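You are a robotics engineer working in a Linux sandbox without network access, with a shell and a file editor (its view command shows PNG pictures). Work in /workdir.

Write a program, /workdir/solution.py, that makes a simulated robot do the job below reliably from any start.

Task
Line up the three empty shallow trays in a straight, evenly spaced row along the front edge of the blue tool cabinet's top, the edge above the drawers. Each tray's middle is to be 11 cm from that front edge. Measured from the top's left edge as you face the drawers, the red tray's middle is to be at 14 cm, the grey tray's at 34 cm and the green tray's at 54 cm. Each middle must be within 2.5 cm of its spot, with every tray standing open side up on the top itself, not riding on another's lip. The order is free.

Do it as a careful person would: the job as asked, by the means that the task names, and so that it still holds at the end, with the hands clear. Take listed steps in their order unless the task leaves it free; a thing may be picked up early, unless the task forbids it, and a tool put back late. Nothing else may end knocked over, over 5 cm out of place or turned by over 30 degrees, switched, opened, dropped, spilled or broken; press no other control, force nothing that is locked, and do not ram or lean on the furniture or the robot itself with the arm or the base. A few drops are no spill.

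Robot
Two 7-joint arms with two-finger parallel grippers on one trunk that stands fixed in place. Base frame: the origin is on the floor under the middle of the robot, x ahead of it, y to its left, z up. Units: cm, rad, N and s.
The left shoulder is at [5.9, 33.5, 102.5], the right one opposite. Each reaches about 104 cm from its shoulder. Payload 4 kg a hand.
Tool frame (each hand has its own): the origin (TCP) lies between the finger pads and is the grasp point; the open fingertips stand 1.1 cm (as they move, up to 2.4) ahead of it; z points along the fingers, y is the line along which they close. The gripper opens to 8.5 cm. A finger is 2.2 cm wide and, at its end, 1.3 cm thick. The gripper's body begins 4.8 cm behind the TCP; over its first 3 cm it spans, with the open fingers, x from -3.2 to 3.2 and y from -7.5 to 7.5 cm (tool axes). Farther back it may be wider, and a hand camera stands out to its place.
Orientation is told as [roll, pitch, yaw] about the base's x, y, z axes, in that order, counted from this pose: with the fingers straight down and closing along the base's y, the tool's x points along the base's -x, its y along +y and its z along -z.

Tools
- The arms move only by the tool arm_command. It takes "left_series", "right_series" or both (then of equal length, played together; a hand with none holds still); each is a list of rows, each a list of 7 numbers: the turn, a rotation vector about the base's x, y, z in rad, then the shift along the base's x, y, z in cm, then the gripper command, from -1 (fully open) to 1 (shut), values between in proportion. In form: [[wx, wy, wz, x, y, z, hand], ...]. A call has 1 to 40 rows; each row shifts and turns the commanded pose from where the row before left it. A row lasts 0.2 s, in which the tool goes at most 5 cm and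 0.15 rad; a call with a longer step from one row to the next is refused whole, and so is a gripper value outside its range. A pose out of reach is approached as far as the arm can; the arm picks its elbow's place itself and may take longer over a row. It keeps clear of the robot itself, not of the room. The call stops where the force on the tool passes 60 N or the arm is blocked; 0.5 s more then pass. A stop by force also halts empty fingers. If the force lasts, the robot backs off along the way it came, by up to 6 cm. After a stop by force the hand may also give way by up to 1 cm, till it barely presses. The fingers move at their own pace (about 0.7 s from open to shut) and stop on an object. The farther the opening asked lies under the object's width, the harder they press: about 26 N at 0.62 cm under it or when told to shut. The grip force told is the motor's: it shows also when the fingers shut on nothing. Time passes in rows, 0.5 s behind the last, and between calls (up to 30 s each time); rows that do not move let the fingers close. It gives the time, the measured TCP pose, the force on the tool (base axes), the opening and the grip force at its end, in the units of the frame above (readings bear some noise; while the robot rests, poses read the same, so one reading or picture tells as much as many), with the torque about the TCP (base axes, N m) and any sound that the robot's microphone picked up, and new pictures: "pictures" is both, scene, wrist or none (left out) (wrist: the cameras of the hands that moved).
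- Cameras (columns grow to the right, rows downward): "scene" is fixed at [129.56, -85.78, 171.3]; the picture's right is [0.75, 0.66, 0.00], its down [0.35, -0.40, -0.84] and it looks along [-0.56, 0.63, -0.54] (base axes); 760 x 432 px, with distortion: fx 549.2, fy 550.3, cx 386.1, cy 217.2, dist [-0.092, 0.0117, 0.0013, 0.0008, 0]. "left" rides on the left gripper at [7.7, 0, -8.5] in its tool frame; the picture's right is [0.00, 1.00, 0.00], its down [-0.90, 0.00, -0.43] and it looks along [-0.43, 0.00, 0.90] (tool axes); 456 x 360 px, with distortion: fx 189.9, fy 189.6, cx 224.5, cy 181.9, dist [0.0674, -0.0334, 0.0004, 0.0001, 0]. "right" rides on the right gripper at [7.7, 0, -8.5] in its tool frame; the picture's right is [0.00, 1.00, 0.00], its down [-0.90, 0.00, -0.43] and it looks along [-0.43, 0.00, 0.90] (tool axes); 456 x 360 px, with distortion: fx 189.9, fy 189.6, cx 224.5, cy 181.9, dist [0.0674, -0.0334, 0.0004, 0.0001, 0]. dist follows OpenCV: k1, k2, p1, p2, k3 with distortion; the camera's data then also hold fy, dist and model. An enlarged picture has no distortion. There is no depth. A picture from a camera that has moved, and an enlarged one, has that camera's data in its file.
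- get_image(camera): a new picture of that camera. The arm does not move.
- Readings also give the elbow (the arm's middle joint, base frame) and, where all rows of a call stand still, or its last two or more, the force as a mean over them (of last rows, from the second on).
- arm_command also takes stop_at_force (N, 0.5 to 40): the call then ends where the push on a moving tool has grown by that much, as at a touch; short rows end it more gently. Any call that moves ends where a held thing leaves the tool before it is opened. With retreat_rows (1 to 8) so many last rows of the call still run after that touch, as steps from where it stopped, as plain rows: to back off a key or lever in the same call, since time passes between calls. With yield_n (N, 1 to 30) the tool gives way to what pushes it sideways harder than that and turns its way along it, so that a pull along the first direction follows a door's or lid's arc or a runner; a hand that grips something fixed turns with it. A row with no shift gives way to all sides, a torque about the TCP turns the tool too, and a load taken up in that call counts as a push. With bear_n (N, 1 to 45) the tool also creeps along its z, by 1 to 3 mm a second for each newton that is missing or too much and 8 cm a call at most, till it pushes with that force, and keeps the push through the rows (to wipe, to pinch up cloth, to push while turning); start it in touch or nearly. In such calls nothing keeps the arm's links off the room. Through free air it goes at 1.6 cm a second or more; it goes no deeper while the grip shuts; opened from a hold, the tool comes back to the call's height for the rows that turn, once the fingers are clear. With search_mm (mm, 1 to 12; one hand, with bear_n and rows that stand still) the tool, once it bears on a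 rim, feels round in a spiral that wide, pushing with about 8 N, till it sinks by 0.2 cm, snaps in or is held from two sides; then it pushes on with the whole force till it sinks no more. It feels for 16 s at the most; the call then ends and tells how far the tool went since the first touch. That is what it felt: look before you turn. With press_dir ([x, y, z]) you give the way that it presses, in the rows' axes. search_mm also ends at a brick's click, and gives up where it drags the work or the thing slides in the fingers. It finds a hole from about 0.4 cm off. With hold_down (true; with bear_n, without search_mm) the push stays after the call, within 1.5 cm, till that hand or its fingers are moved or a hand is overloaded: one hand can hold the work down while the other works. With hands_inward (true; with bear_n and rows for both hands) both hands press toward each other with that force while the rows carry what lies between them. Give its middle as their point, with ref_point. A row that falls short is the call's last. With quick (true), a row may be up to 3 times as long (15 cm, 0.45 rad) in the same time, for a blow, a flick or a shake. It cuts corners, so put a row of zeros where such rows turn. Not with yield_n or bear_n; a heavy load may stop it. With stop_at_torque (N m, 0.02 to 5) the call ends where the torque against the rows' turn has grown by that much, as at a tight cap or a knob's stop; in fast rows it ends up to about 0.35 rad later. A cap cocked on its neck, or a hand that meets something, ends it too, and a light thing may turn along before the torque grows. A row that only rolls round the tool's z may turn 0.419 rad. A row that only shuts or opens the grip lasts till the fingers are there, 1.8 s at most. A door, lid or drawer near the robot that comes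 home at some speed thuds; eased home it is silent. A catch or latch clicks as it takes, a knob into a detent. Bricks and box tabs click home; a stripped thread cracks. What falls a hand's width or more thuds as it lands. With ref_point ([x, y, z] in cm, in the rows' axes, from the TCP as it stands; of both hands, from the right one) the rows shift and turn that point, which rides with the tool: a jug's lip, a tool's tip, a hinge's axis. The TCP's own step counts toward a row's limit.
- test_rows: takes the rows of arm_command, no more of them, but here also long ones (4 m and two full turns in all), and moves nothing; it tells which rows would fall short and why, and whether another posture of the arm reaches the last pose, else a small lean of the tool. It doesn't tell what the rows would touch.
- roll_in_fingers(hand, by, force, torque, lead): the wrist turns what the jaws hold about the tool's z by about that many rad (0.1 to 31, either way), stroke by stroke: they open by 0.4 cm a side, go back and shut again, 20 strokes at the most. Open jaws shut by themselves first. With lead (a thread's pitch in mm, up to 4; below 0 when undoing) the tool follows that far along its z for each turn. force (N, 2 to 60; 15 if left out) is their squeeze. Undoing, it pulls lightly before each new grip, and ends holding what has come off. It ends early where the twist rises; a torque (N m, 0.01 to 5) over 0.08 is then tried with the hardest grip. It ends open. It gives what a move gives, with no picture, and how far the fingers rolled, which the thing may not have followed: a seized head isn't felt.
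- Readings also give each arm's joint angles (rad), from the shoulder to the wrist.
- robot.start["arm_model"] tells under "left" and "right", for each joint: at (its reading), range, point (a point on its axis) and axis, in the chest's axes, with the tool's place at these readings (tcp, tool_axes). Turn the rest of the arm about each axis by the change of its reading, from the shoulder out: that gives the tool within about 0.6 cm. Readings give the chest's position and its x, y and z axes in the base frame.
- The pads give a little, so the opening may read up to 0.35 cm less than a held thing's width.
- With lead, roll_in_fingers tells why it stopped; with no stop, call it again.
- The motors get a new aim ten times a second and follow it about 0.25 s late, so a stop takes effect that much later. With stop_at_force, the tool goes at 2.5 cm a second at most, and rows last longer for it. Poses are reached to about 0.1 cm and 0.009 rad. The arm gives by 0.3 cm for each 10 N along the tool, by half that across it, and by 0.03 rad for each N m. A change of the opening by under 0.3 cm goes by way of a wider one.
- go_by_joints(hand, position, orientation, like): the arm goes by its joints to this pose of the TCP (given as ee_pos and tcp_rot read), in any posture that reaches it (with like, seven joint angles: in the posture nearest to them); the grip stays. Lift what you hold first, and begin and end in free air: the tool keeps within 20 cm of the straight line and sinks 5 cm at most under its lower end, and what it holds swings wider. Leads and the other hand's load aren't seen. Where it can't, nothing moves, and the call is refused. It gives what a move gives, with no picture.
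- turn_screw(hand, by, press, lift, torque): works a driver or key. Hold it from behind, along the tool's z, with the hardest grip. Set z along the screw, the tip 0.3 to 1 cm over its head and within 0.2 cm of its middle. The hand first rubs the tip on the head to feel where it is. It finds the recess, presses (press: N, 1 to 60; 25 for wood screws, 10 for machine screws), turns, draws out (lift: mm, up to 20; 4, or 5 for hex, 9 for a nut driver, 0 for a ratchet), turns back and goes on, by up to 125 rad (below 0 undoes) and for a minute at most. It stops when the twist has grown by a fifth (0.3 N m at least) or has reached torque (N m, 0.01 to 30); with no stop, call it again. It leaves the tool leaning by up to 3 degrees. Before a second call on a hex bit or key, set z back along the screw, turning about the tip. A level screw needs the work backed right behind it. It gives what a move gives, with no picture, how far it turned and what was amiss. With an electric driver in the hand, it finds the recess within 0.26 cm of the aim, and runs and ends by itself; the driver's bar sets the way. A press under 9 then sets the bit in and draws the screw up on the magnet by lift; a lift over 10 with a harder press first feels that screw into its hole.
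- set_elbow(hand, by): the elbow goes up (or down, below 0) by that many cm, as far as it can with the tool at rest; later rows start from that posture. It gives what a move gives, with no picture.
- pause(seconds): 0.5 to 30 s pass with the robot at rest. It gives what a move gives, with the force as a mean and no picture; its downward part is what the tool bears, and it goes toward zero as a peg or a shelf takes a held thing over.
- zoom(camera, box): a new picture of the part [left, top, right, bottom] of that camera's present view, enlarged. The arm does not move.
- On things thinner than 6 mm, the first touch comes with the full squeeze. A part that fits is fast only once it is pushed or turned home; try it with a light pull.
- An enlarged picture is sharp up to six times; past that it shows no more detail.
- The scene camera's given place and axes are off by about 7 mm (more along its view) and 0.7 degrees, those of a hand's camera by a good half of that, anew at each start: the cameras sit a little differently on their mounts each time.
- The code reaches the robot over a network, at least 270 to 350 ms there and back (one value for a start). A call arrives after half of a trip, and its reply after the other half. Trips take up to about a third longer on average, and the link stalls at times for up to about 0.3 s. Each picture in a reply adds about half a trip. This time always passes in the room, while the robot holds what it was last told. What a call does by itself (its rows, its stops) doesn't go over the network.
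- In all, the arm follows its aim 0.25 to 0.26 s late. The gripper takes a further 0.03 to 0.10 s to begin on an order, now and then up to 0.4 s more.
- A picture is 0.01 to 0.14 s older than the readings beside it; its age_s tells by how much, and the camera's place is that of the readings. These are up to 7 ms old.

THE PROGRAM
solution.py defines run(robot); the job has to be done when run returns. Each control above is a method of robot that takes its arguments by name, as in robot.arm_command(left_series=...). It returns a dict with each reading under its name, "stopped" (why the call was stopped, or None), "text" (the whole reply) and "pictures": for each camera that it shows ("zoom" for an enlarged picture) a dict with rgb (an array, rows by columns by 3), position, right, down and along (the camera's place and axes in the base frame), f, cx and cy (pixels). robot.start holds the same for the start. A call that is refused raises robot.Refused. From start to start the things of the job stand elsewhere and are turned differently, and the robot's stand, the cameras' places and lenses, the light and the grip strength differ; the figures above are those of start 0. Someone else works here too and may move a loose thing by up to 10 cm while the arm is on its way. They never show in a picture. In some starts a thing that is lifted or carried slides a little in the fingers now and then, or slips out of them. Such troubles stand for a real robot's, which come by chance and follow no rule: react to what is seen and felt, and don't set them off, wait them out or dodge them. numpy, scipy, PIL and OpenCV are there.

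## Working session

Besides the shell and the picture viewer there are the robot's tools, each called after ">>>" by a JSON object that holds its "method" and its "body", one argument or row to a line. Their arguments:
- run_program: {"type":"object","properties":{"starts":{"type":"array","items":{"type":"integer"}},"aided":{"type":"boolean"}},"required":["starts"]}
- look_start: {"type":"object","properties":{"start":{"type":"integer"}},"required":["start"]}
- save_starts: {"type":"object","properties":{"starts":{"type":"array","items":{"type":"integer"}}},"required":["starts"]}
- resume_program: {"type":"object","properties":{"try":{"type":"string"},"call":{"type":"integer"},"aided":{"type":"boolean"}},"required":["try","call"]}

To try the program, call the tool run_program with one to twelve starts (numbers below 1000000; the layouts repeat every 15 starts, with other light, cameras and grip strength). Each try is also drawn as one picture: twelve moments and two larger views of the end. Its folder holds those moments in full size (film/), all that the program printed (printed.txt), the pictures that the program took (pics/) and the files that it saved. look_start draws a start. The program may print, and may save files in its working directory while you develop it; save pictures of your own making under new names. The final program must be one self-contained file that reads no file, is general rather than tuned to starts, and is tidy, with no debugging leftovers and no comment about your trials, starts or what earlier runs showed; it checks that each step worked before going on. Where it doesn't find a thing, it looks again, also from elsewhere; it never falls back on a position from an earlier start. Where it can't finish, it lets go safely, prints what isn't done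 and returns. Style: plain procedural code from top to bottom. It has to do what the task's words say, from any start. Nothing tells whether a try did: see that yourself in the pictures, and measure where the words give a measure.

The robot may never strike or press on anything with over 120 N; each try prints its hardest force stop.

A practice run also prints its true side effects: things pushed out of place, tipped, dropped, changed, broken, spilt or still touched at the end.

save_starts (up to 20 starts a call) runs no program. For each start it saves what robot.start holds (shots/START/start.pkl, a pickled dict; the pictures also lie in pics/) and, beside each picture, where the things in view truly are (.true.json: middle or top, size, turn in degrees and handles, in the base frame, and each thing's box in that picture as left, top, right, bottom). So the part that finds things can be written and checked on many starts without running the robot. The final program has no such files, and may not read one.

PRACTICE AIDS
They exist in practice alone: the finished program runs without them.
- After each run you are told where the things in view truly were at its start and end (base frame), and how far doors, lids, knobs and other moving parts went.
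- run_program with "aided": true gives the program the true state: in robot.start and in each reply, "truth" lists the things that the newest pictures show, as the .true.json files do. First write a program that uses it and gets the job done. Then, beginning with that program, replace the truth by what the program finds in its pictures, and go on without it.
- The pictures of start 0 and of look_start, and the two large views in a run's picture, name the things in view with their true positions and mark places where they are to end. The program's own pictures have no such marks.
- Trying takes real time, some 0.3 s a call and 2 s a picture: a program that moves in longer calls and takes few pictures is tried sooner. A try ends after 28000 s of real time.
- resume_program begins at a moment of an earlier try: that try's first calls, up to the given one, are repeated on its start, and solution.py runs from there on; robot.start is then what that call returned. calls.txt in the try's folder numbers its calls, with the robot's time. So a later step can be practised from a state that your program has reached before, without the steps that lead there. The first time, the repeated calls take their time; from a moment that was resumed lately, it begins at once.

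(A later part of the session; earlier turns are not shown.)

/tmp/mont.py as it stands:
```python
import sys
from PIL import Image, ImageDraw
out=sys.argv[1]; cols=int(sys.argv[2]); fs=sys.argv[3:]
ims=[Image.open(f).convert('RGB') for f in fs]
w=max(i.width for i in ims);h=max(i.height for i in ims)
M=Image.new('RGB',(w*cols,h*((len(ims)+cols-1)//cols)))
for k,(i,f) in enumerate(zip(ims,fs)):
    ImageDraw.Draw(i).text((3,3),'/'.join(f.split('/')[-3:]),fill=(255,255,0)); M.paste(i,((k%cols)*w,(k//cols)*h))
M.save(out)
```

>>> {"method": "run_program", "body": {
  "starts": [13,0],
  "aided": true
}}

```text
start 13: the program ran to its end; ended at 192 s after 104 calls; force stops 0; side effects: none; picture: runs/012_start13/film.png
truly, at the start (base frame, cm): reject tray middle [58.9, -7.9, 97.6], turned -45.0 degrees; tool cabinet top top [67.5, -3.3, 96.0], turned -45.0 degrees; blanks tray middle [74.4, 1.3, 97.6], turned -45.0 degrees; finished parts tray middle [60.3, 10.5, 97.6], turned -45.0 degrees; top tool cabinet drawer middle [59.7, -11.0, 84.1], slid to 0.0 (shut 0.0, open 37.5)
truly, at the end (base frame, cm): reject tray middle [44.9, 2.0, 97.6], turned -45.0 degrees; tool cabinet top top [67.5, -3.3, 96.0], turned -45.0 degrees; blanks tray middle [59.1, -12.1, 97.6], turned -45.0 degrees; finished parts tray middle [60.2, 10.5, 97.6], turned -45.0 degrees
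truly, parts that move: top tool cabinet drawer slides from 0 (shut) to 375 (open) mm: 0 at the start, 0 to 0 on the way, 0 at the end; second tool cabinet drawer slides from 0 (shut) to 375 (open) mm: 0 at the start, 0 to 0 on the way, 0 at the end
  find_top 760 None
  find_top 456 [66.89135471 -2.97771368 96.05592146 -0.78191339]
  find_top 456 [66.80106156 -3.04157855 95.92670548 -0.78259886]
  find_top 456 [67.43233784 -3.65864405 96.39817095 -0.79192541]
  find_top 760 None
  look {'red': [-3.2, -9.2, 0.0], 'green': [-14.4, 4.7, 0.0]}
  look {'red': [-3.0, -9.2, 0.0], 'green': [-14.9, 5.0, 0.0], 'grey': [1.4, 8.1, 0.1]}
  look {'red': [-3.0, -9.2, 0.0], 'green': [-15.1, 4.8, -0.0], 'grey': [1.5, 8.2, 0.0]}
  look {'red': [-3.0, -9.2, 0.0], 'green': [-14.6, 4.8, -0.0], 'grey': [1.8, 8.2, 0.0]}
The red tray, left hand: something seems to have been moved
The red tray, left hand: something was in the way, so it was put back
The red tray, left hand: set down
Not done: the row is unfinished, because a call was refused (row 1 steps farther than a row can; nothing moved)

start 0: the program ran to its end; ended at 155 s after 84 calls; force stops 0; side effects: none; picture: runs/012_start0/film.png
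truly, at the start (base frame, cm): reject tray middle [62.4, -3.4, 97.6], turned -45.0 degrees; tool cabinet top top [67.5, 3.8, 96.0], turned -45.0 degrees; blanks tray middle [75.0, 3.8, 97.6], turned -45.0 degrees; finished parts tray middle [52.3, 23.3, 97.6], turned -45.0 degrees; top tool cabinet drawer middle [59.7, -3.9, 84.1], slid to 0.0 (shut 0.0, open 37.5)
truly, at the end (base frame, cm): reject tray middle [44.2, 9.4, 97.6], turned -45.0 degrees; tool cabinet top top [67.5, 3.8, 96.0], turned -45.0 degrees; blanks tray middle [74.9, 3.8, 97.6], turned -45.0 degrees; finished parts tray middle [52.3, 23.3, 97.6], turned -45.0 degrees
truly, parts that move: top tool cabinet drawer slides from 0 (shut) to 375 (open) mm: 0 at the start, 0 to 0 on the way, 0 at the end; second tool cabinet drawer slides from 0 (shut) to 375 (open) mm: 0 at the start, 0 to 0 on the way, 0 at the end; third tool cabinet drawer slides from 0 (shut) to 375 (open) mm: 0 at the start, 0 to 0 on the way, 0 at the end
  find_top 760 None
  find_top 456 [67.31445108  4.31365547 95.94104855 -0.78199668]
  find_top 456 [67.36544006  4.33010663 95.87321983 -0.78213043]
  find_top 456 [67.33414907  3.63306749 96.06774905 -0.78767894]
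  find_top 760 None
  look {'red': [1.5, -8.5, 0.0], 'green': [-24.5, 3.5, 0.0], 'grey': [5.3, 5.7, 0.0]}
  look {'red': [1.5, -8.8, 0.0], 'green': [-24.5, 3.2, 0.0], 'grey': [5.5, 5.8, 0.0]}
  look {'red': [1.5, -8.8, 0.0], 'green': [-24.5, 3.5, 0.0], 'grey': [5.2, 5.2, 0.0]}
  look {'red': [1.3, -8.5, 0.0], 'grey': [5.1, 5.4, 0.0], 'green': [-24.6, 3.1, 0.0]}
The red tray, left hand: something was in the way, so it was put back
The red tray, right hand: something seems to have been moved
The red tray, right hand: it slipped out of the fingers
Not done: the row is unfinished, because a call was refused (row 1 steps farther than a row can; nothing moved)
```

```bash
cd /workdir && cp dev/clean_v3.py solution.py && cmp solution.py runs/011_start150/solution.py
```

```text
(no output)
```

>>> {"method": "run_program", "body": {
  "starts": [162,163,164,4020,7771,12347,25008,33334,48125,500016,77782,900008]
}}

```text
start 162: the program ran to its end; ended at 186 s after 98 calls; force stops 0; side effects: none; picture: runs/013_start162/film.png
truly, at the start (base frame, cm): reject tray middle [71.6, -7.2, 97.6], turned -45.0 degrees; tool cabinet top top [74.5, -3.3, 96.0], turned -45.0 degrees; blanks tray middle [84.1, 0.7, 97.6], turned -45.0 degrees; finished parts tray middle [63.7, 14.9, 97.6], turned -45.0 degrees; top tool cabinet drawer middle [66.8, -11.0, 84.1], slid to 0.0 (shut 0.0, open 37.5)
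truly, at the end (base frame, cm): reject tray middle [52.0, 2.0, 97.6], turned -45.0 degrees; tool cabinet top top [74.5, -3.3, 96.0], turned -45.0 degrees; blanks tray middle [65.9, -12.3, 97.6], turned -45.0 degrees; finished parts tray middle [80.0, -26.2, 97.6], turned -45.0 degrees
truly, parts that move: top tool cabinet drawer slides from 0 (shut) to 375 (open) mm: 0 at the start, 0 to 0 on the way, 0 at the end; second tool cabinet drawer slides from 0 (shut) to 375 (open) mm: 0 at the start, 0 to 0 on the way, 0 at the end; third tool cabinet drawer slides from 0 (shut) to 375 (open) mm: 0 at the start, 0 to 0 on the way, 0 at the end
The red tray, right hand: it slipped out of the fingers
The red tray, left hand: set down
The grey tray, left hand: it slipped out of the fingers
The grey tray, right hand: set down
The green tray, right hand: set down
The red tray stands 14.0 cm from the left edge and 11.2 cm from the front.
The grey tray stands 34.2 cm from the left edge and 11.2 cm from the front.
The green tray stands 54.0 cm from the left edge and 11.0 cm from the front.
Done: the three trays stand at their spots.

start 163: the program ran to its end; ended at 134 s after 64 calls; force stops 0; side effects: none; picture: runs/013_start163/film.png
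truly, at the start (base frame, cm): reject tray middle [58.9, -7.9, 97.6], turned -45.0 degrees; tool cabinet top top [67.5, -3.3, 96.0], turned -45.0 degrees; blanks tray middle [74.4, 1.3, 97.6], turned -45.0 degrees; finished parts tray middle [60.3, 10.5, 97.6], turned -45.0 degrees
truly, at the end (base frame, cm): reject tray middle [44.6, 1.7, 97.6], turned -44.0 degrees; tool cabinet top top [67.5, -3.3, 96.0], turned -45.0 degrees; blanks tray middle [58.8, -12.2, 97.6], turned -45.0 degrees; finished parts tray middle [73.5, -25.6, 97.6], turned -45.0 degrees
truly, parts that move: top tool cabinet drawer slides from 0 (shut) to 375 (open) mm: 0 at the start, 0 to 0 on the way, 0 at the end; second tool cabinet drawer slides from 0 (shut) to 375 (open) mm: 0 at the start, 0 to 0 on the way, 0 at the end; third tool cabinet drawer slides from 0 (shut) to 375 (open) mm: 0 at the start, 0 to 0 on the way, 0 at the end
The red tray, left hand: set down
The grey tray, left hand: set down
The green tray, right hand: set down
The red tray stands 14.0 cm from the left edge and 10.8 cm from the front.
The grey tray stands 34.3 cm from the left edge and 10.7 cm from the front.
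The green tray stands 53.8 cm from the left edge and 11.8 cm from the front.
Done: the three trays stand at their spots.

start 164: the program ran to its end; ended at 134 s after 64 calls; force stops 0; side effects: none; picture: runs/013_start164/film.png
truly, at the start (base frame, cm): reject tray middle [65.3, -7.1, 97.6], turned -45.0 degrees; tool cabinet top top [71.0, 0.3, 96.0], turned -45.0 degrees; blanks tray middle [75.9, 0.3, 97.6], turned -45.0 degrees; finished parts tray middle [61.0, 16.5, 97.6], turned -45.0 degrees; top tool cabinet drawer middle [63.3, -7.4, 84.1], slid to 0.0 (shut 0.0, open 37.5)
truly, at the end (base frame, cm): reject tray middle [48.4, 5.8, 97.6], turned -45.0 degrees; tool cabinet top top [71.0, 0.3, 96.0], turned -45.0 degrees; blanks tray middle [62.5, -8.0, 97.6], turned -45.0 degrees; finished parts tray middle [76.3, -22.5, 97.6], turned -45.0 degrees
truly, parts that move: top tool cabinet drawer slides from 0 (shut) to 375 (open) mm: 0 at the start, 0 to 0 on the way, 0 at the end; second tool cabinet drawer slides from 0 (shut) to 375 (open) mm: 0 at the start, 0 to 0 on the way, 0 at the end; third tool cabinet drawer slides from 0 (shut) to 375 (open) mm: 0 at the start, 0 to 0 on the way, 0 at the end
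The red tray, left hand: set down
The grey tray, left hand: set down
The green tray, right hand: set down
The red tray stands 14.5 cm from the left edge and 11.2 cm from the front.
The green tray stands 53.5 cm from the left edge and 10.8 cm from the front.
The grey tray stands 34.0 cm from the left edge and 11.2 cm from the front.
Done: the three trays stand at their spots.

start 4020: the program ran to its end; ended at 137 s after 64 calls; force stops 0; side effects: none; picture: runs/013_start4020/film.png
truly, at the start (base frame, cm): reject tray middle [62.4, -3.4, 97.6], turned -45.0 degrees; tool cabinet top top [67.5, 3.8, 96.0], turned -45.0 degrees; blanks tray middle [75.0, 3.8, 97.6], turned -45.0 degrees; finished parts tray middle [52.3, 23.3, 97.6], turned -45.0 degrees
truly, at the end (base frame, cm): reject tray middle [45.1, 8.9, 97.6], turned -45.0 degrees; tool cabinet top top [67.5, 3.8, 96.0], turned -45.0 degrees; blanks tray middle [59.1, -5.2, 97.6], turned -45.0 degrees; finished parts tray middle [73.2, -19.3, 97.6], turned -45.0 degrees
truly, parts that move: top tool cabinet drawer slides from 0 (shut) to 375 (open) mm: 0 at the start, 0 to 0 on the way, 0 at the end; second tool cabinet drawer slides from 0 (shut) to 375 (open) mm: 0 at the start, 0 to 0 on the way, 0 at the end; third tool cabinet drawer slides from 0 (shut) to 375 (open) mm: 0 at the start, 0 to 0 on the way, 0 at the end
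The red tray, left hand: set down
The grey tray, left hand: set down
The green tray, left hand: set down
The red tray stands 14.1 cm from the left edge and 10.9 cm from the front.
The green tray stands 54.0 cm from the left edge and 10.8 cm from the front.
The grey tray stands 34.0 cm from the left edge and 11.0 cm from the front.
Done: the three trays stand at their spots.

start 7771: the program ran to its end; ended at 131 s after 64 calls; force stops 0; side effects: none; picture: runs/013_start7771/film.png
truly, at the start (base frame, cm): reject tray middle [65.4, -4.9, 97.6], turned -45.0 degrees; tool cabinet top top [71.0, 0.3, 96.0], turned -45.0 degrees; blanks tray middle [78.5, -0.3, 97.6], turned -45.0 degrees; finished parts tray middle [59.0, 23.7, 97.6], turned -45.0 degrees
truly, at the end (base frame, cm): reject tray middle [48.2, 5.4, 97.6], turned -45.0 degrees; tool cabinet top top [71.0, 0.3, 96.0], turned -45.0 degrees; blanks tray middle [62.8, -9.0, 97.6], turned -45.0 degrees; finished parts tray middle [76.5, -22.9, 97.6], turned -45.0 degrees
truly, parts that move: top tool cabinet drawer slides from 0 (shut) to 375 (open) mm: 0 at the start, 0 to 0 on the way, 0 at the end; second tool cabinet drawer slides from 0 (shut) to 375 (open) mm: 0 at the start, 0 to 0 on the way, 0 at the end; third tool cabinet drawer slides from 0 (shut) to 375 (open) mm: 0 at the start, 0 to 0 on the way, 0 at the end
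The red tray, left hand: set down
The grey tray, left hand: set down
The green tray, left hand: set down
The red tray stands 13.8 cm from the left edge and 10.8 cm from the front.
The green tray stands 53.8 cm from the left edge and 10.8 cm from the front.
The grey tray stands 34.0 cm from the left edge and 10.8 cm from the front.
Done: the three trays stand at their spots.

start 12347: the program ran to its end; ended at 220 s after 110 calls; force stops 0; side effects: none; picture: runs/013_start12347/film.png
truly, at the start (base frame, cm): reject tray middle [60.7, -4.5, 97.6], turned -45.0 degrees; tool cabinet top top [67.5, 3.8, 96.0], turned -45.0 degrees; blanks tray middle [76.0, 7.0, 97.6], turned -45.0 degrees; finished parts tray middle [59.5, 19.0, 97.6], turned -45.0 degrees; top tool cabinet drawer middle [59.7, -3.9, 84.1], slid to 0.0 (shut 0.0, open 37.5)
truly, at the end (base frame, cm): reject tray middle [45.1, 9.0, 97.6], turned -45.0 degrees; tool cabinet top top [67.5, 3.8, 96.0], turned -45.0 degrees; blanks tray middle [58.9, -4.9, 97.6], turned -45.0 degrees; finished parts tray middle [73.3, -19.3, 97.6], turned -45.0 degrees
truly, parts that move: top tool cabinet drawer slides from 0 (shut) to 375 (open) mm: 0 at the start, 0 to 0 on the way, 0 at the end; second tool cabinet drawer slides from 0 (shut) to 375 (open) mm: 0 at the start, 0 to 0 on the way, 0 at the end; third tool cabinet drawer slides from 0 (shut) to 375 (open) mm: 0 at the start, 0 to 0 on the way, 0 at the end
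The red tray, left hand: something seems to have been moved
The red tray, left hand: set down
The grey tray, left hand: it slipped out of the fingers
The grey tray, left hand: set down
The green tray, right hand: it slipped out of the fingers
The green tray, left hand: set down
The grey tray stands 33.5 cm from the left edge and 11.0 cm from the front.
The red tray stands 14.2 cm from the left edge and 11.2 cm from the front.
The green tray stands 53.8 cm from the left edge and 11.0 cm from the front.
Done: the three trays stand at their spots.

start 25008: the program ran to its end; ended at 153 s after 76 calls; force stops 0; side effects: none; picture: runs/013_start25008/film.png
truly, at the start (base frame, cm): reject tray middle [64.3, -3.5, 97.6], turned -45.0 degrees; tool cabinet top top [71.0, 0.3, 96.0], turned -45.0 degrees; blanks tray middle [78.6, 8.1, 97.6], turned -45.0 degrees; finished parts tray middle [64.1, 17.6, 97.6], turned -45.0 degrees
truly, at the end (base frame, cm): reject tray middle [48.3, 5.7, 97.6], turned -45.0 degrees; tool cabinet top top [71.0, 0.3, 96.0], turned -45.0 degrees; blanks tray middle [62.7, -8.6, 97.6], turned -45.0 degrees; finished parts tray middle [77.0, -22.4, 97.6], turned -45.0 degrees
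truly, parts that move: top tool cabinet drawer slides from 0 (shut) to 375 (open) mm: 0 at the start, 0 to 0 on the way, 0 at the end; second tool cabinet drawer slides from 0 (shut) to 375 (open) mm: 0 at the start, 0 to 0 on the way, 0 at the end; third tool cabinet drawer slides from 0 (shut) to 375 (open) mm: 0 at the start, 0 to 0 on the way, 0 at the end
The red tray, left hand: something seems to have been moved
The red tray, left hand: set down
The grey tray, left hand: set down
The green tray, right hand: set down
The red tray stands 13.8 cm from the left edge and 11.2 cm from the front.
The grey tray stands 34.0 cm from the left edge and 11.0 cm from the front.
The green tray stands 54.0 cm from the left edge and 11.5 cm from the front.
Done: the three trays stand at their spots.

start 33334: the program ran to its end; ended at 134 s after 64 calls; force stops 0; side effects: none; picture: runs/013_start33334/film.png
truly, at the start (base frame, cm): reject tray middle [64.3, -3.5, 97.6], turned -45.0 degrees; tool cabinet top top [71.0, 0.3, 96.0], turned -45.0 degrees; blanks tray middle [76.3, 5.1, 97.6], turned -45.0 degrees; finished parts tray middle [60.2, 15.5, 97.6], turned -45.0 degrees
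truly, at the end (base frame, cm): reject tray middle [48.0, 5.6, 97.6], turned -45.0 degrees; tool cabinet top top [71.0, 0.3, 96.0], turned -45.0 degrees; blanks tray middle [62.4, -8.8, 97.6], turned -45.0 degrees; finished parts tray middle [76.5, -22.7, 97.6], turned -44.0 degrees
truly, parts that move: top tool cabinet drawer slides from 0 (shut) to 375 (open) mm: 0 at the start, 0 to 0 on the way, 0 at the end; second tool cabinet drawer slides from 0 (shut) to 375 (open) mm: 0 at the start, 0 to 0 on the way, 0 at the end; third tool cabinet drawer slides from 0 (shut) to 375 (open) mm: 0 at the start, 0 to 0 on the way, 0 at the end
The red tray, left hand: set down
The grey tray, left hand: set down
The green tray, right hand: set down
The red tray stands 13.8 cm from the left edge and 10.8 cm from the front.
The grey tray stands 34.0 cm from the left edge and 10.8 cm from the front.
The green tray stands 53.5 cm from the left edge and 11.0 cm from the front.
Done: the three trays stand at their spots.

start 48125: the program ran to its end; ended at 273 s after 143 calls; force stops 0; side effects: none; picture: runs/013_start48125/film.png
truly, at the start (base frame, cm): reject tray middle [72.8, -1.1, 97.6], turned -45.0 degrees; tool cabinet top top [74.5, 3.8, 96.0], turned -45.0 degrees; blanks tray middle [84.1, 7.8, 97.6], turned -45.0 degrees; finished parts tray middle [66.5, 17.8, 97.6], turned -45.0 degrees
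truly, at the end (base frame, cm): reject tray middle [52.2, 8.8, 97.6], turned -45.0 degrees; tool cabinet top top [74.5, 3.8, 96.0], turned -45.0 degrees; blanks tray middle [66.3, -5.0, 97.6], turned -45.0 degrees; finished parts tray middle [80.6, -18.9, 97.6], turned -45.0 degrees
truly, parts that move: top tool cabinet drawer slides from 0 (shut) to 375 (open) mm: 0 at the start, 0 to 0 on the way, 0 at the end; second tool cabinet drawer slides from 0 (shut) to 375 (open) mm: 0 at the start, 0 to 0 on the way, 0 at the end; third tool cabinet drawer slides from 0 (shut) to 375 (open) mm: 0 at the start, 0 to 0 on the way, 0 at the end
The red tray, left hand: it slipped out of the fingers
The red tray, right hand: it slipped out of the fingers
The red tray, left hand: set down
The grey tray, left hand: set down
The green tray, right hand: something seems to have been moved
The green tray, right hand: it slipped out of the fingers
The green tray, left hand: it slipped out of the fingers
The green tray, right hand: set down
The red tray stands 14.2 cm from the left edge and 11.2 cm from the front.
The grey tray stands 33.8 cm from the left edge and 11.5 cm from the front.
The green tray stands 53.8 cm from the left edge and 11.0 cm from the front.
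Done: the three trays stand at their spots.

start 500016: the program ran to its end; ended at 278 s after 147 calls; force stops 0; side effects: none; picture: runs/013_start500016/film.png
truly, at the start (base frame, cm): reject tray middle [63.4, -4.3, 97.6], turned -45.0 degrees; tool cabinet top top [71.0, 0.3, 96.0], turned -45.0 degrees; blanks tray middle [78.7, 7.7, 97.6], turned -45.0 degrees; finished parts tray middle [62.0, 19.4, 97.6], turned -45.0 degrees; top tool cabinet drawer middle [63.3, -7.4, 84.1], slid to 0.0 (shut 0.0, open 37.5)
truly, at the end (base frame, cm): reject tray middle [48.2, 5.7, 97.6], turned -46.0 degrees; tool cabinet top top [71.0, 0.3, 96.0], turned -45.0 degrees; blanks tray middle [62.0, -8.4, 97.6], turned -45.0 degrees; finished parts tray middle [76.1, -22.6, 97.6], turned -45.0 degrees
truly, parts that move: top tool cabinet drawer slides from 0 (shut) to 375 (open) mm: 0 at the start, 0 to 0 on the way, 0 at the end; second tool cabinet drawer slides from 0 (shut) to 375 (open) mm: 0 at the start, 0 to 0 on the way, 0 at the end; third tool cabinet drawer slides from 0 (shut) to 375 (open) mm: 0 at the start, 0 to 0 on the way, 0 at the end
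The red tray, left hand: set down
The grey tray, left hand: it slipped out of the fingers
The grey tray, right hand: it slipped out of the fingers
The grey tray, left hand: it slipped out of the fingers
The grey tray, right hand: it slipped out of the fingers
The grey tray, left hand: set down
The green tray, right hand: it slipped out of the fingers
The green tray, left hand: set down
The red tray stands 14.2 cm from the left edge and 11.2 cm from the front.
The green tray stands 53.5 cm from the left edge and 10.8 cm from the front.
The grey tray stands 33.9 cm from the left edge and 10.7 cm from the front.
Done: the three trays stand at their spots.

start 77782: the program ran to its end; ended at 141 s after 64 calls; force stops 0; side effects: none; picture: runs/013_start77782/film.png
truly, at the start (base frame, cm): reject tray middle [59.4, -2.0, 97.6], turned -45.0 degrees; tool cabinet top top [67.5, 3.8, 96.0], turned -45.0 degrees; blanks tray middle [73.0, 8.6, 97.6], turned -45.0 degrees; finished parts tray middle [53.7, 23.4, 97.6], turned -45.0 degrees
truly, at the end (base frame, cm): reject tray middle [44.6, 9.2, 97.6], turned -45.0 degrees; tool cabinet top top [67.5, 3.8, 96.0], turned -45.0 degrees; blanks tray middle [59.1, -5.1, 97.6], turned -45.0 degrees; finished parts tray middle [73.3, -19.0, 97.6], turned -45.0 degrees
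truly, parts that move: top tool cabinet drawer slides from 0 (shut) to 375 (open) mm: 0 at the start, 0 to 0 on the way, 0 at the end; second tool cabinet drawer slides from 0 (shut) to 375 (open) mm: 0 at the start, 0 to 0 on the way, 0 at the end; third tool cabinet drawer slides from 0 (shut) to 375 (open) mm: 0 at the start, 0 to 0 on the way, 0 at the end
The red tray, left hand: set down
The grey tray, left hand: set down
The green tray, left hand: set down
The red tray stands 13.8 cm from the left edge and 11.0 cm from the front.
The grey tray stands 34.2 cm from the left edge and 11.0 cm from the front.
The green tray stands 54.0 cm from the left edge and 11.2 cm from the front.
Done: the three trays stand at their spots.

start 900008: the program ran to its end; ended at 172 s after 92 calls; force stops 0; side effects: none; picture: runs/013_start900008/film.png
truly, at the start (base frame, cm): reject tray middle [63.4, -6.4, 97.6], turned -45.0 degrees; tool cabinet top top [71.0, 0.3, 96.0], turned -45.0 degrees; blanks tray middle [75.6, 3.2, 97.6], turned -45.0 degrees; finished parts tray middle [60.3, 17.2, 97.6], turned -45.0 degrees; top tool cabinet drawer middle [63.3, -7.4, 84.1], slid to 0.0 (shut 0.0, open 37.5)
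truly, at the end (base frame, cm): reject tray middle [48.5, 5.7, 97.6], turned -45.0 degrees; tool cabinet top top [71.0, 0.3, 96.0], turned -45.0 degrees; blanks tray middle [62.4, -8.5, 97.6], turned -45.0 degrees; finished parts tray middle [76.8, -22.6, 97.6], turned -45.0 degrees
truly, parts that move: top tool cabinet drawer slides from 0 (shut) to 375 (open) mm: 0 at the start, 0 to 0 on the way, 0 at the end; second tool cabinet drawer slides from 0 (shut) to 375 (open) mm: 0 at the start, 0 to 0 on the way, 0 at the end
The red tray, left hand: something seems to have been moved
The red tray, left hand: it slipped out of the fingers
The red tray, right hand: set down
The grey tray, left hand: set down
The green tray, right hand: set down
The red tray stands 13.8 cm from the left edge and 11.0 cm from the front.
The grey tray stands 33.8 cm from the left edge and 11.0 cm from the front.
The green tray stands 53.8 cm from the left edge and 11.0 cm from the front.
Done: the three trays stand at their spots.
```

```bash
cd /workdir && python3 - <<'EOF'
import numpy as np, glob
E={150:(67.5,3.8,44.8,9.2,59.5,-5.2,73.1,-18.5),151:(71,.3,48,5.7,62.5,-8.6,76.5,-22.7),152:(67.5,3.8,45.1,8.7,58.9,-5.5,73.5,-18.8),153:(71,.3,48.5,5.6,62.8,-8.2,76.9,-22.5),154:(71,.3,48.4,5.3,62.4,-8.7,76.7,-22.9),155:(74.5,3.8,51.9,9.2,66,-4.9,79.9,-18.8),156:(71,.3,48.6,5.8,62.5,-8.6,77.3,-22.9),157:(67.5,3.8,44.9,9.3,59.3,-5.1,73,-18.9),158:(71,.3,48.5,6,62.2,-7.9,76.3,-22),159:(67.5,3.8,44.7,9.2,58.9,-4.5,73.4,-19.2),160:(74.5,-3.3,51.9,2.1,65.9,-11.9,80.3,-26),161:(67.5,3.8,45.1,9.6,59,-4.3,73,-18.8),
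162:(74.5,-3.3,52,2,65.9,-12.3,80,-26.2),163:(67.5,-3.3,44.6,1.7,58.8,-12.2,73.5,-25.6),164:(71,.3,48.4,5.8,62.5,-8,76.3,-22.5),4020:(67.5,3.8,45.1,8.9,59.1,-5.2,73.2,-19.3),7771:(71,.3,48.2,5.4,62.8,-9,76.5,-22.9),12347:(67.5,3.8,45.1,9,58.9,-4.9,73.3,-19.3),25008:(71,.3,48.3,5.7,62.7,-8.6,77,-22.4),33334:(71,.3,48,5.6,62.4,-8.8,76.5,-22.7),48125:(74.5,3.8,52.2,8.8,66.3,-5,80.6,-18.9),500016:(71,.3,48.2,5.7,62,-8.4,76.1,-22.6),77782:(67.5,3.8,44.6,9.2,59.1,-5.1,73.3,-19),900008:(71,.3,48.5,5.7,62.4,-8.5,76.8,-22.6)}
off=np.array([[-22.63,5.66],[-8.49,-8.49],[5.66,-22.63]])
print(len(E),max(np.linalg.norm(np.reshape(v[2:],(3,2))-v[:2]-off,axis=1).max() for v in E.values()), len({k%15 for k in E}))
n=[open(f).read().count('slipped') for f in glob.glob('runs/01[13]_*/printed.txt')]
print(sum(n),sum(x>0 for x in n),len(n))
EOF
python3 /tmp/mont.py /tmp/m.png 6 $(for d in runs/011_* runs/013_*; do ls $d/pics/*_right.png | tail -1; done) && python3 -c "
from PIL import Image; im=Image.open('/tmp/m.png'); print(im.size); im.resize((im.width*2//3,im.height*2//3)).save('/tmp/m.png')"
```

```text
24 0.8603487664894972 15
33 12 24
(2736, 1440)
```

View /tmp/m.png

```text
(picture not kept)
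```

```bash
cd /workdir && sed -n 1,45p solution.py && sed -n '380,570p' solution.py; grep -n "open(\|truth\|pickle" solution.py
```

```text
"""Line up three trays along the front edge of the tool cabinet's top.

The hands watch the top from two lookouts and move one tray at a time, pinched by a wall. Every move
is followed by a new look, so a tray that has slipped or has been shifted is simply moved again.

Units are cm and rad. `top` is the frame [x, y, z, yaw] of the cabinet's top in the base frame: its
origin is the middle of the mat, its x runs along the near long edge to the right, its y away from
that edge. A tray's pose is [x, y, yaw] in that frame. A hand's pose is [x, y, z, roll, pitch, yaw] in
the base frame, as the robot reads it. `now` holds the robot's latest readings.
"""
import itertools

import cv2
import numpy as np
from scipy.ndimage import map_coordinates
from scipy.optimize import minimize
from scipy.spatial.transform import Rotation

# The job: each tray's middle, from the left edge and from the front edge.
SPOTS = {"red": (14.0, 11.0), "grey": (34.0, 11.0), "green": (54.0, 11.0)}
CLOSE_ENOUGH, STRAIGHT_ENOUGH = 1.4, 0.12
MOST_ROUNDS = 30

# The things.
TOP, RIM_WIDTH, RIM_HEIGHT = np.array([68.0, 46.0]), 1.2, 1.0
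MAT = TOP - 2 * RIM_WIDTH
TRAY, TRAY_HEIGHT, WALL = np.array([15.0, 11.0]), 3.2, 0.3
NORMALS = np.array([[1.0, 0.0], [0.0, 1.0], [-1.0, 0.0], [0.0, -1.0]])

# The robot.
HANDS = ("left", "right")
ARM_REACH, HAND_LENGTH = 72.0, 31.0                 # shoulder to wrist, wrist to TCP
POSTURE = [0.3, -0.2, 0.5, 1.6, -0.6, 1.35, 1.05]   # elbow up, camera on top of the hand
OPEN, AJAR, SHUT = -1.0, 0.15, 1.0
FINGER_ROOM = 3.4                                   # from a wall to the back of the outer finger, ajar
TOUCH_FORCE = 4.0
LIFT = 4.0
LOOKOUTS = {"left": ((-43.0, -5.0), 32.0, 0.0, 0.82),   # place, height, heading and lean
            "right": ((3.0, -33.0), 31.0, np.pi / 2, 0.77)}

# The search for trays.
CELL, HALF_MAP = 0.25, 42.0
CLEAR_MATCH, FAINT_MATCH = 0.17, 0.08               # least scores: in open view, and dim or partly hidden


def holds_wall(now, hand):
    return WALL / 3 < now[hand + "_width"] < 2 * WALL


def lower(robot, now, hand, height, grip):
    """Go straight down to that height or to a touch; return how far above it the hand has stayed."""
    pose = read_pose(now, hand)
    pose[2] = height
    for _ in range(3):
        before = read_pose(now, hand)[2]
        go(robot, now, hand, [pose], grip, 0.4, stop_at_force=TOUCH_FORCE)
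        after = read_pose(now, hand)[2]
        if after < height + 2.0 or after > before - 0.4:
            break
    return after - height


def let_go(robot, now, hand, top):
    """Open the fingers, lift them off the tray and withdraw to the lookout."""
    here, lookout = read_pose(now, hand), lookout_pose(top, hand)
    go(robot, now, hand, [here], AJAR)
    clear = raised(here, max(top[2] + grip_height(here[4]) + LIFT - here[2], 0))
    go(robot, now, hand, [clear], AJAR, 1.5)
    go(robot, now, hand, [np.array([*(clear[:3] + lookout[:3]) / 2, *clear[3:]])], OPEN)
    go_to_lookout(robot, now, hand, lookout)


def shift_tray(robot, now, hand, poses):
    """From above the wall: pinch it, carry the tray and set it down. Return what went wrong, if anything."""
    if lower(robot, now, hand, poses[0][2] - LIFT - 1.5, AJAR) > 2.3:
        return "the fingers came down on something"
    gripping = raised(read_pose(now, hand), 0.5)
    go(robot, now, hand, [gripping], AJAR)
    go(robot, now, hand, [gripping], SHUT)
    if not holds_wall(now, hand):
        return "the fingers missed the wall"

    poses = [raised(pose, gripping[2] + LIFT - pose[2]) for pose in poses]
    lifted = go(robot, now, hand, poses[:1], SHUT, 1.0) and holds_wall(now, hand)
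    carried = lifted and go(robot, now, hand, poses[1:], SHUT, 1.6)
    if not holds_wall(now, hand):
        return "it slipped out of the fingers"

    stayed_above = lower(robot, now, hand, gripping[2] - 1.0, SHUT)
    if not holds_wall(now, hand):
        return "it slipped out on the way down"
    if not carried:
        return "the carry was cut short"
    if stayed_above > 3.5:
        go(robot, now, hand, poses[::-1], SHUT, 1.6)
        lower(robot, now, hand, gripping[2] - 1.0, SHUT)
        return "something was in the way, so it was put back"
    return None


# ---------------------------------------------------------------- looking

def take(robot, camera):
    return robot.get_image(camera=camera)["pictures"][camera]


def spot_cabinet(robot, now):
    """A first, rough frame of the top: from the scene camera, or else from the hands raised to look ahead."""
    heights = np.arange(76.0, 113.0, 2.0)
    top = find_top(take(robot, "scene"), heights)
    for (hand, side), heading in itertools.product((("left", 1), ("right", -1)), (0.7, 0.2)):
        if top is None:
            go_to_lookout(robot, now, hand, hand_pose(np.zeros(4), (36, 28 * side), 130, -heading * side, 0.8))
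            top = find_top(take(robot, hand), heights)
    return top


def measure_top(robot, now, rough):
    """The frame of the top as each camera sees it, which takes up that camera's mounting error."""
    frames = {}
    for nearer in (0.0, -4.0, 5.0):
        for hand in HANDS:
            if hand not in frames:
                go_to_lookout(robot, now, hand, lookout_pose(rough, hand, nearer))
                frame = find_top(take(robot, hand), rough[2] + np.arange(-6.0, 6.1, 1.5))
                if frame is not None and np.linalg.norm(frame[:3] - rough[:3]) < 8:
                    frames[hand] = frame
    if not frames:
        return None, {}
    top = np.mean(list(frames.values()), axis=0)
    frames = {hand: frames.get(hand, top) for hand in HANDS}
    frame = find_top(take(robot, "scene"), top[2] + np.arange(-6.0, 6.1, 1.5))
    if frame is not None and np.linalg.norm(frame[:3] - top[:3]) < 8:
        frames["scene"] = frame
    return top, frames


def take_views(robot, frames):
    return [(take(robot, camera), frame) for camera, frame in frames.items()]


def survey(robot, now, top, frames):
    """Where the trays and other things stand; if a tray is not seen, the hands look again from nearer by."""
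    for nearer, least_score in ((0.0, CLEAR_MATCH), (7.0, CLEAR_MATCH), (12.0, CLEAR_MATCH), (3.5, FAINT_MATCH)):
        for hand in HANDS:
            lookout = lookout_pose(top, hand, nearer)
            if np.linalg.norm(read_pose(now, hand)[:3] - lookout[:3]) > 3:
                go_to_lookout(robot, now, hand, lookout)
        views = take_views(robot, frames)
        trays = find_trays(views, least_score)
        if len(trays) == len(SPOTS):
            break
    return trays, find_clutter(views, trays)


def unchanged(before, after, name):
    """Whether the named tray, and each other tray that shows, still stands where it stood."""
    shown = before.keys() & after.keys()
    return name in shown and all(alike(before[other], after[other], 2.0, 0.2) for other in shown)


# ---------------------------------------------------------------- the job

def grasp_key(move):
    return move["name"], move["grasp"]["hand"], move["grasp"]["wall"]


def line_up(robot, now, top, frames):
    """Move trays until all are seen at their spots; return what is left undone."""
    facing = 1 if shows_drawers(take(robot, "right"), frames["right"]) else -1
    spots = {name: np.array([*(facing * (spot - TOP / 2)), 0.0]) for name, spot in SPOTS.items()}
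    shoulders = {hand: np.add(now["chest position"], now["arm_model"][hand]["point"][1]) for hand in HANDS}
    failed_grasps, doubted, fruitless_looks = [], None, 0

    for rounds_left in range(MOST_ROUNDS, -1, -1):
        trays, clutter = survey(robot, now, top, frames)
        astray = [name for name, pose in trays.items() if not alike(pose, spots[name], CLOSE_ENOUGH, STRAIGHT_ENOUGH)]
        if (not astray and len(trays) == len(spots)) or not rounds_left or fruitless_looks == 2:
            break

        moves = [move for name in astray for move in plan_moves(name, trays, clutter, spots, top, shoulders)]
        moves.sort(key=lambda move: move["cost"] + 20 * failed_grasps.count(grasp_key(move)))
        move = next((move for move in moves[:40] if in_reach(robot, now, move, top)), None)
        fruitless_looks = 0 if move else fruitless_looks + 1
        if move is None:
            continue
        name, hand, poses = move["name"], move["grasp"]["hand"], way_poses(move, top)

        # A last look from above the wall, unless that look has just raised a false alarm.
        false_alarm, doubted = doubted is not None and unchanged(doubted, trays, name), None
        if not go(robot, now, hand, poses[:1], AJAR):
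            trouble = "the hand did not get there"
        elif not false_alarm and not unchanged(trays, find_trays(take_views(robot, frames), FAINT_MATCH), name):
            trouble, doubted = "something seems to have been moved", trays
        else:
            trouble = shift_tray(robot, now, hand, poses)
        let_go(robot, now, hand, top)
        print(f"The {name} tray, {hand} hand:", trouble or "set down")
        if trouble and doubted is None:
            failed_grasps.append(grasp_key(move))

    for name, pose in trays.items():
        from_left, from_front = facing * pose[:2] + TOP / 2
        print(f"The {name} tray stands {from_left:.1f} cm from the left edge and {from_front:.1f} cm from the front.")
    return ([f"the {name} tray was not found" for name in spots if name not in trays]
            + [f"the {name} tray is not square on its spot" for name in astray])


def run(robot):
    now = dict(robot.start)
    rough = spot_cabinet(robot, now)
    top, frames = (None, {}) if rough is None else measure_top(robot, now, rough)
    if top is None:
        print("Not done: the cabinet's top was not found, so no tray was moved.")
        return

    try:
        undone = line_up(robot, now, top, frames)
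    except robot.Refused as refusal:
        undone = [f"the row is unfinished, because a call was refused ({refusal})"]
        for hand in HANDS:
            if holds_wall(now, hand):
                lower(robot, now, hand, top[2] + grip_height(read_pose(now, hand)[4]) - 1.0, SHUT)
            let_go(robot, now, hand, top)
    undone += [f"the {hand} hand is not clear" for hand in HANDS if read_pose(now, hand)[2] < top[2] + 15]
    print("Not done: " + "; ".join(undone) if undone else "Done: the three trays stand at their spots.")
```

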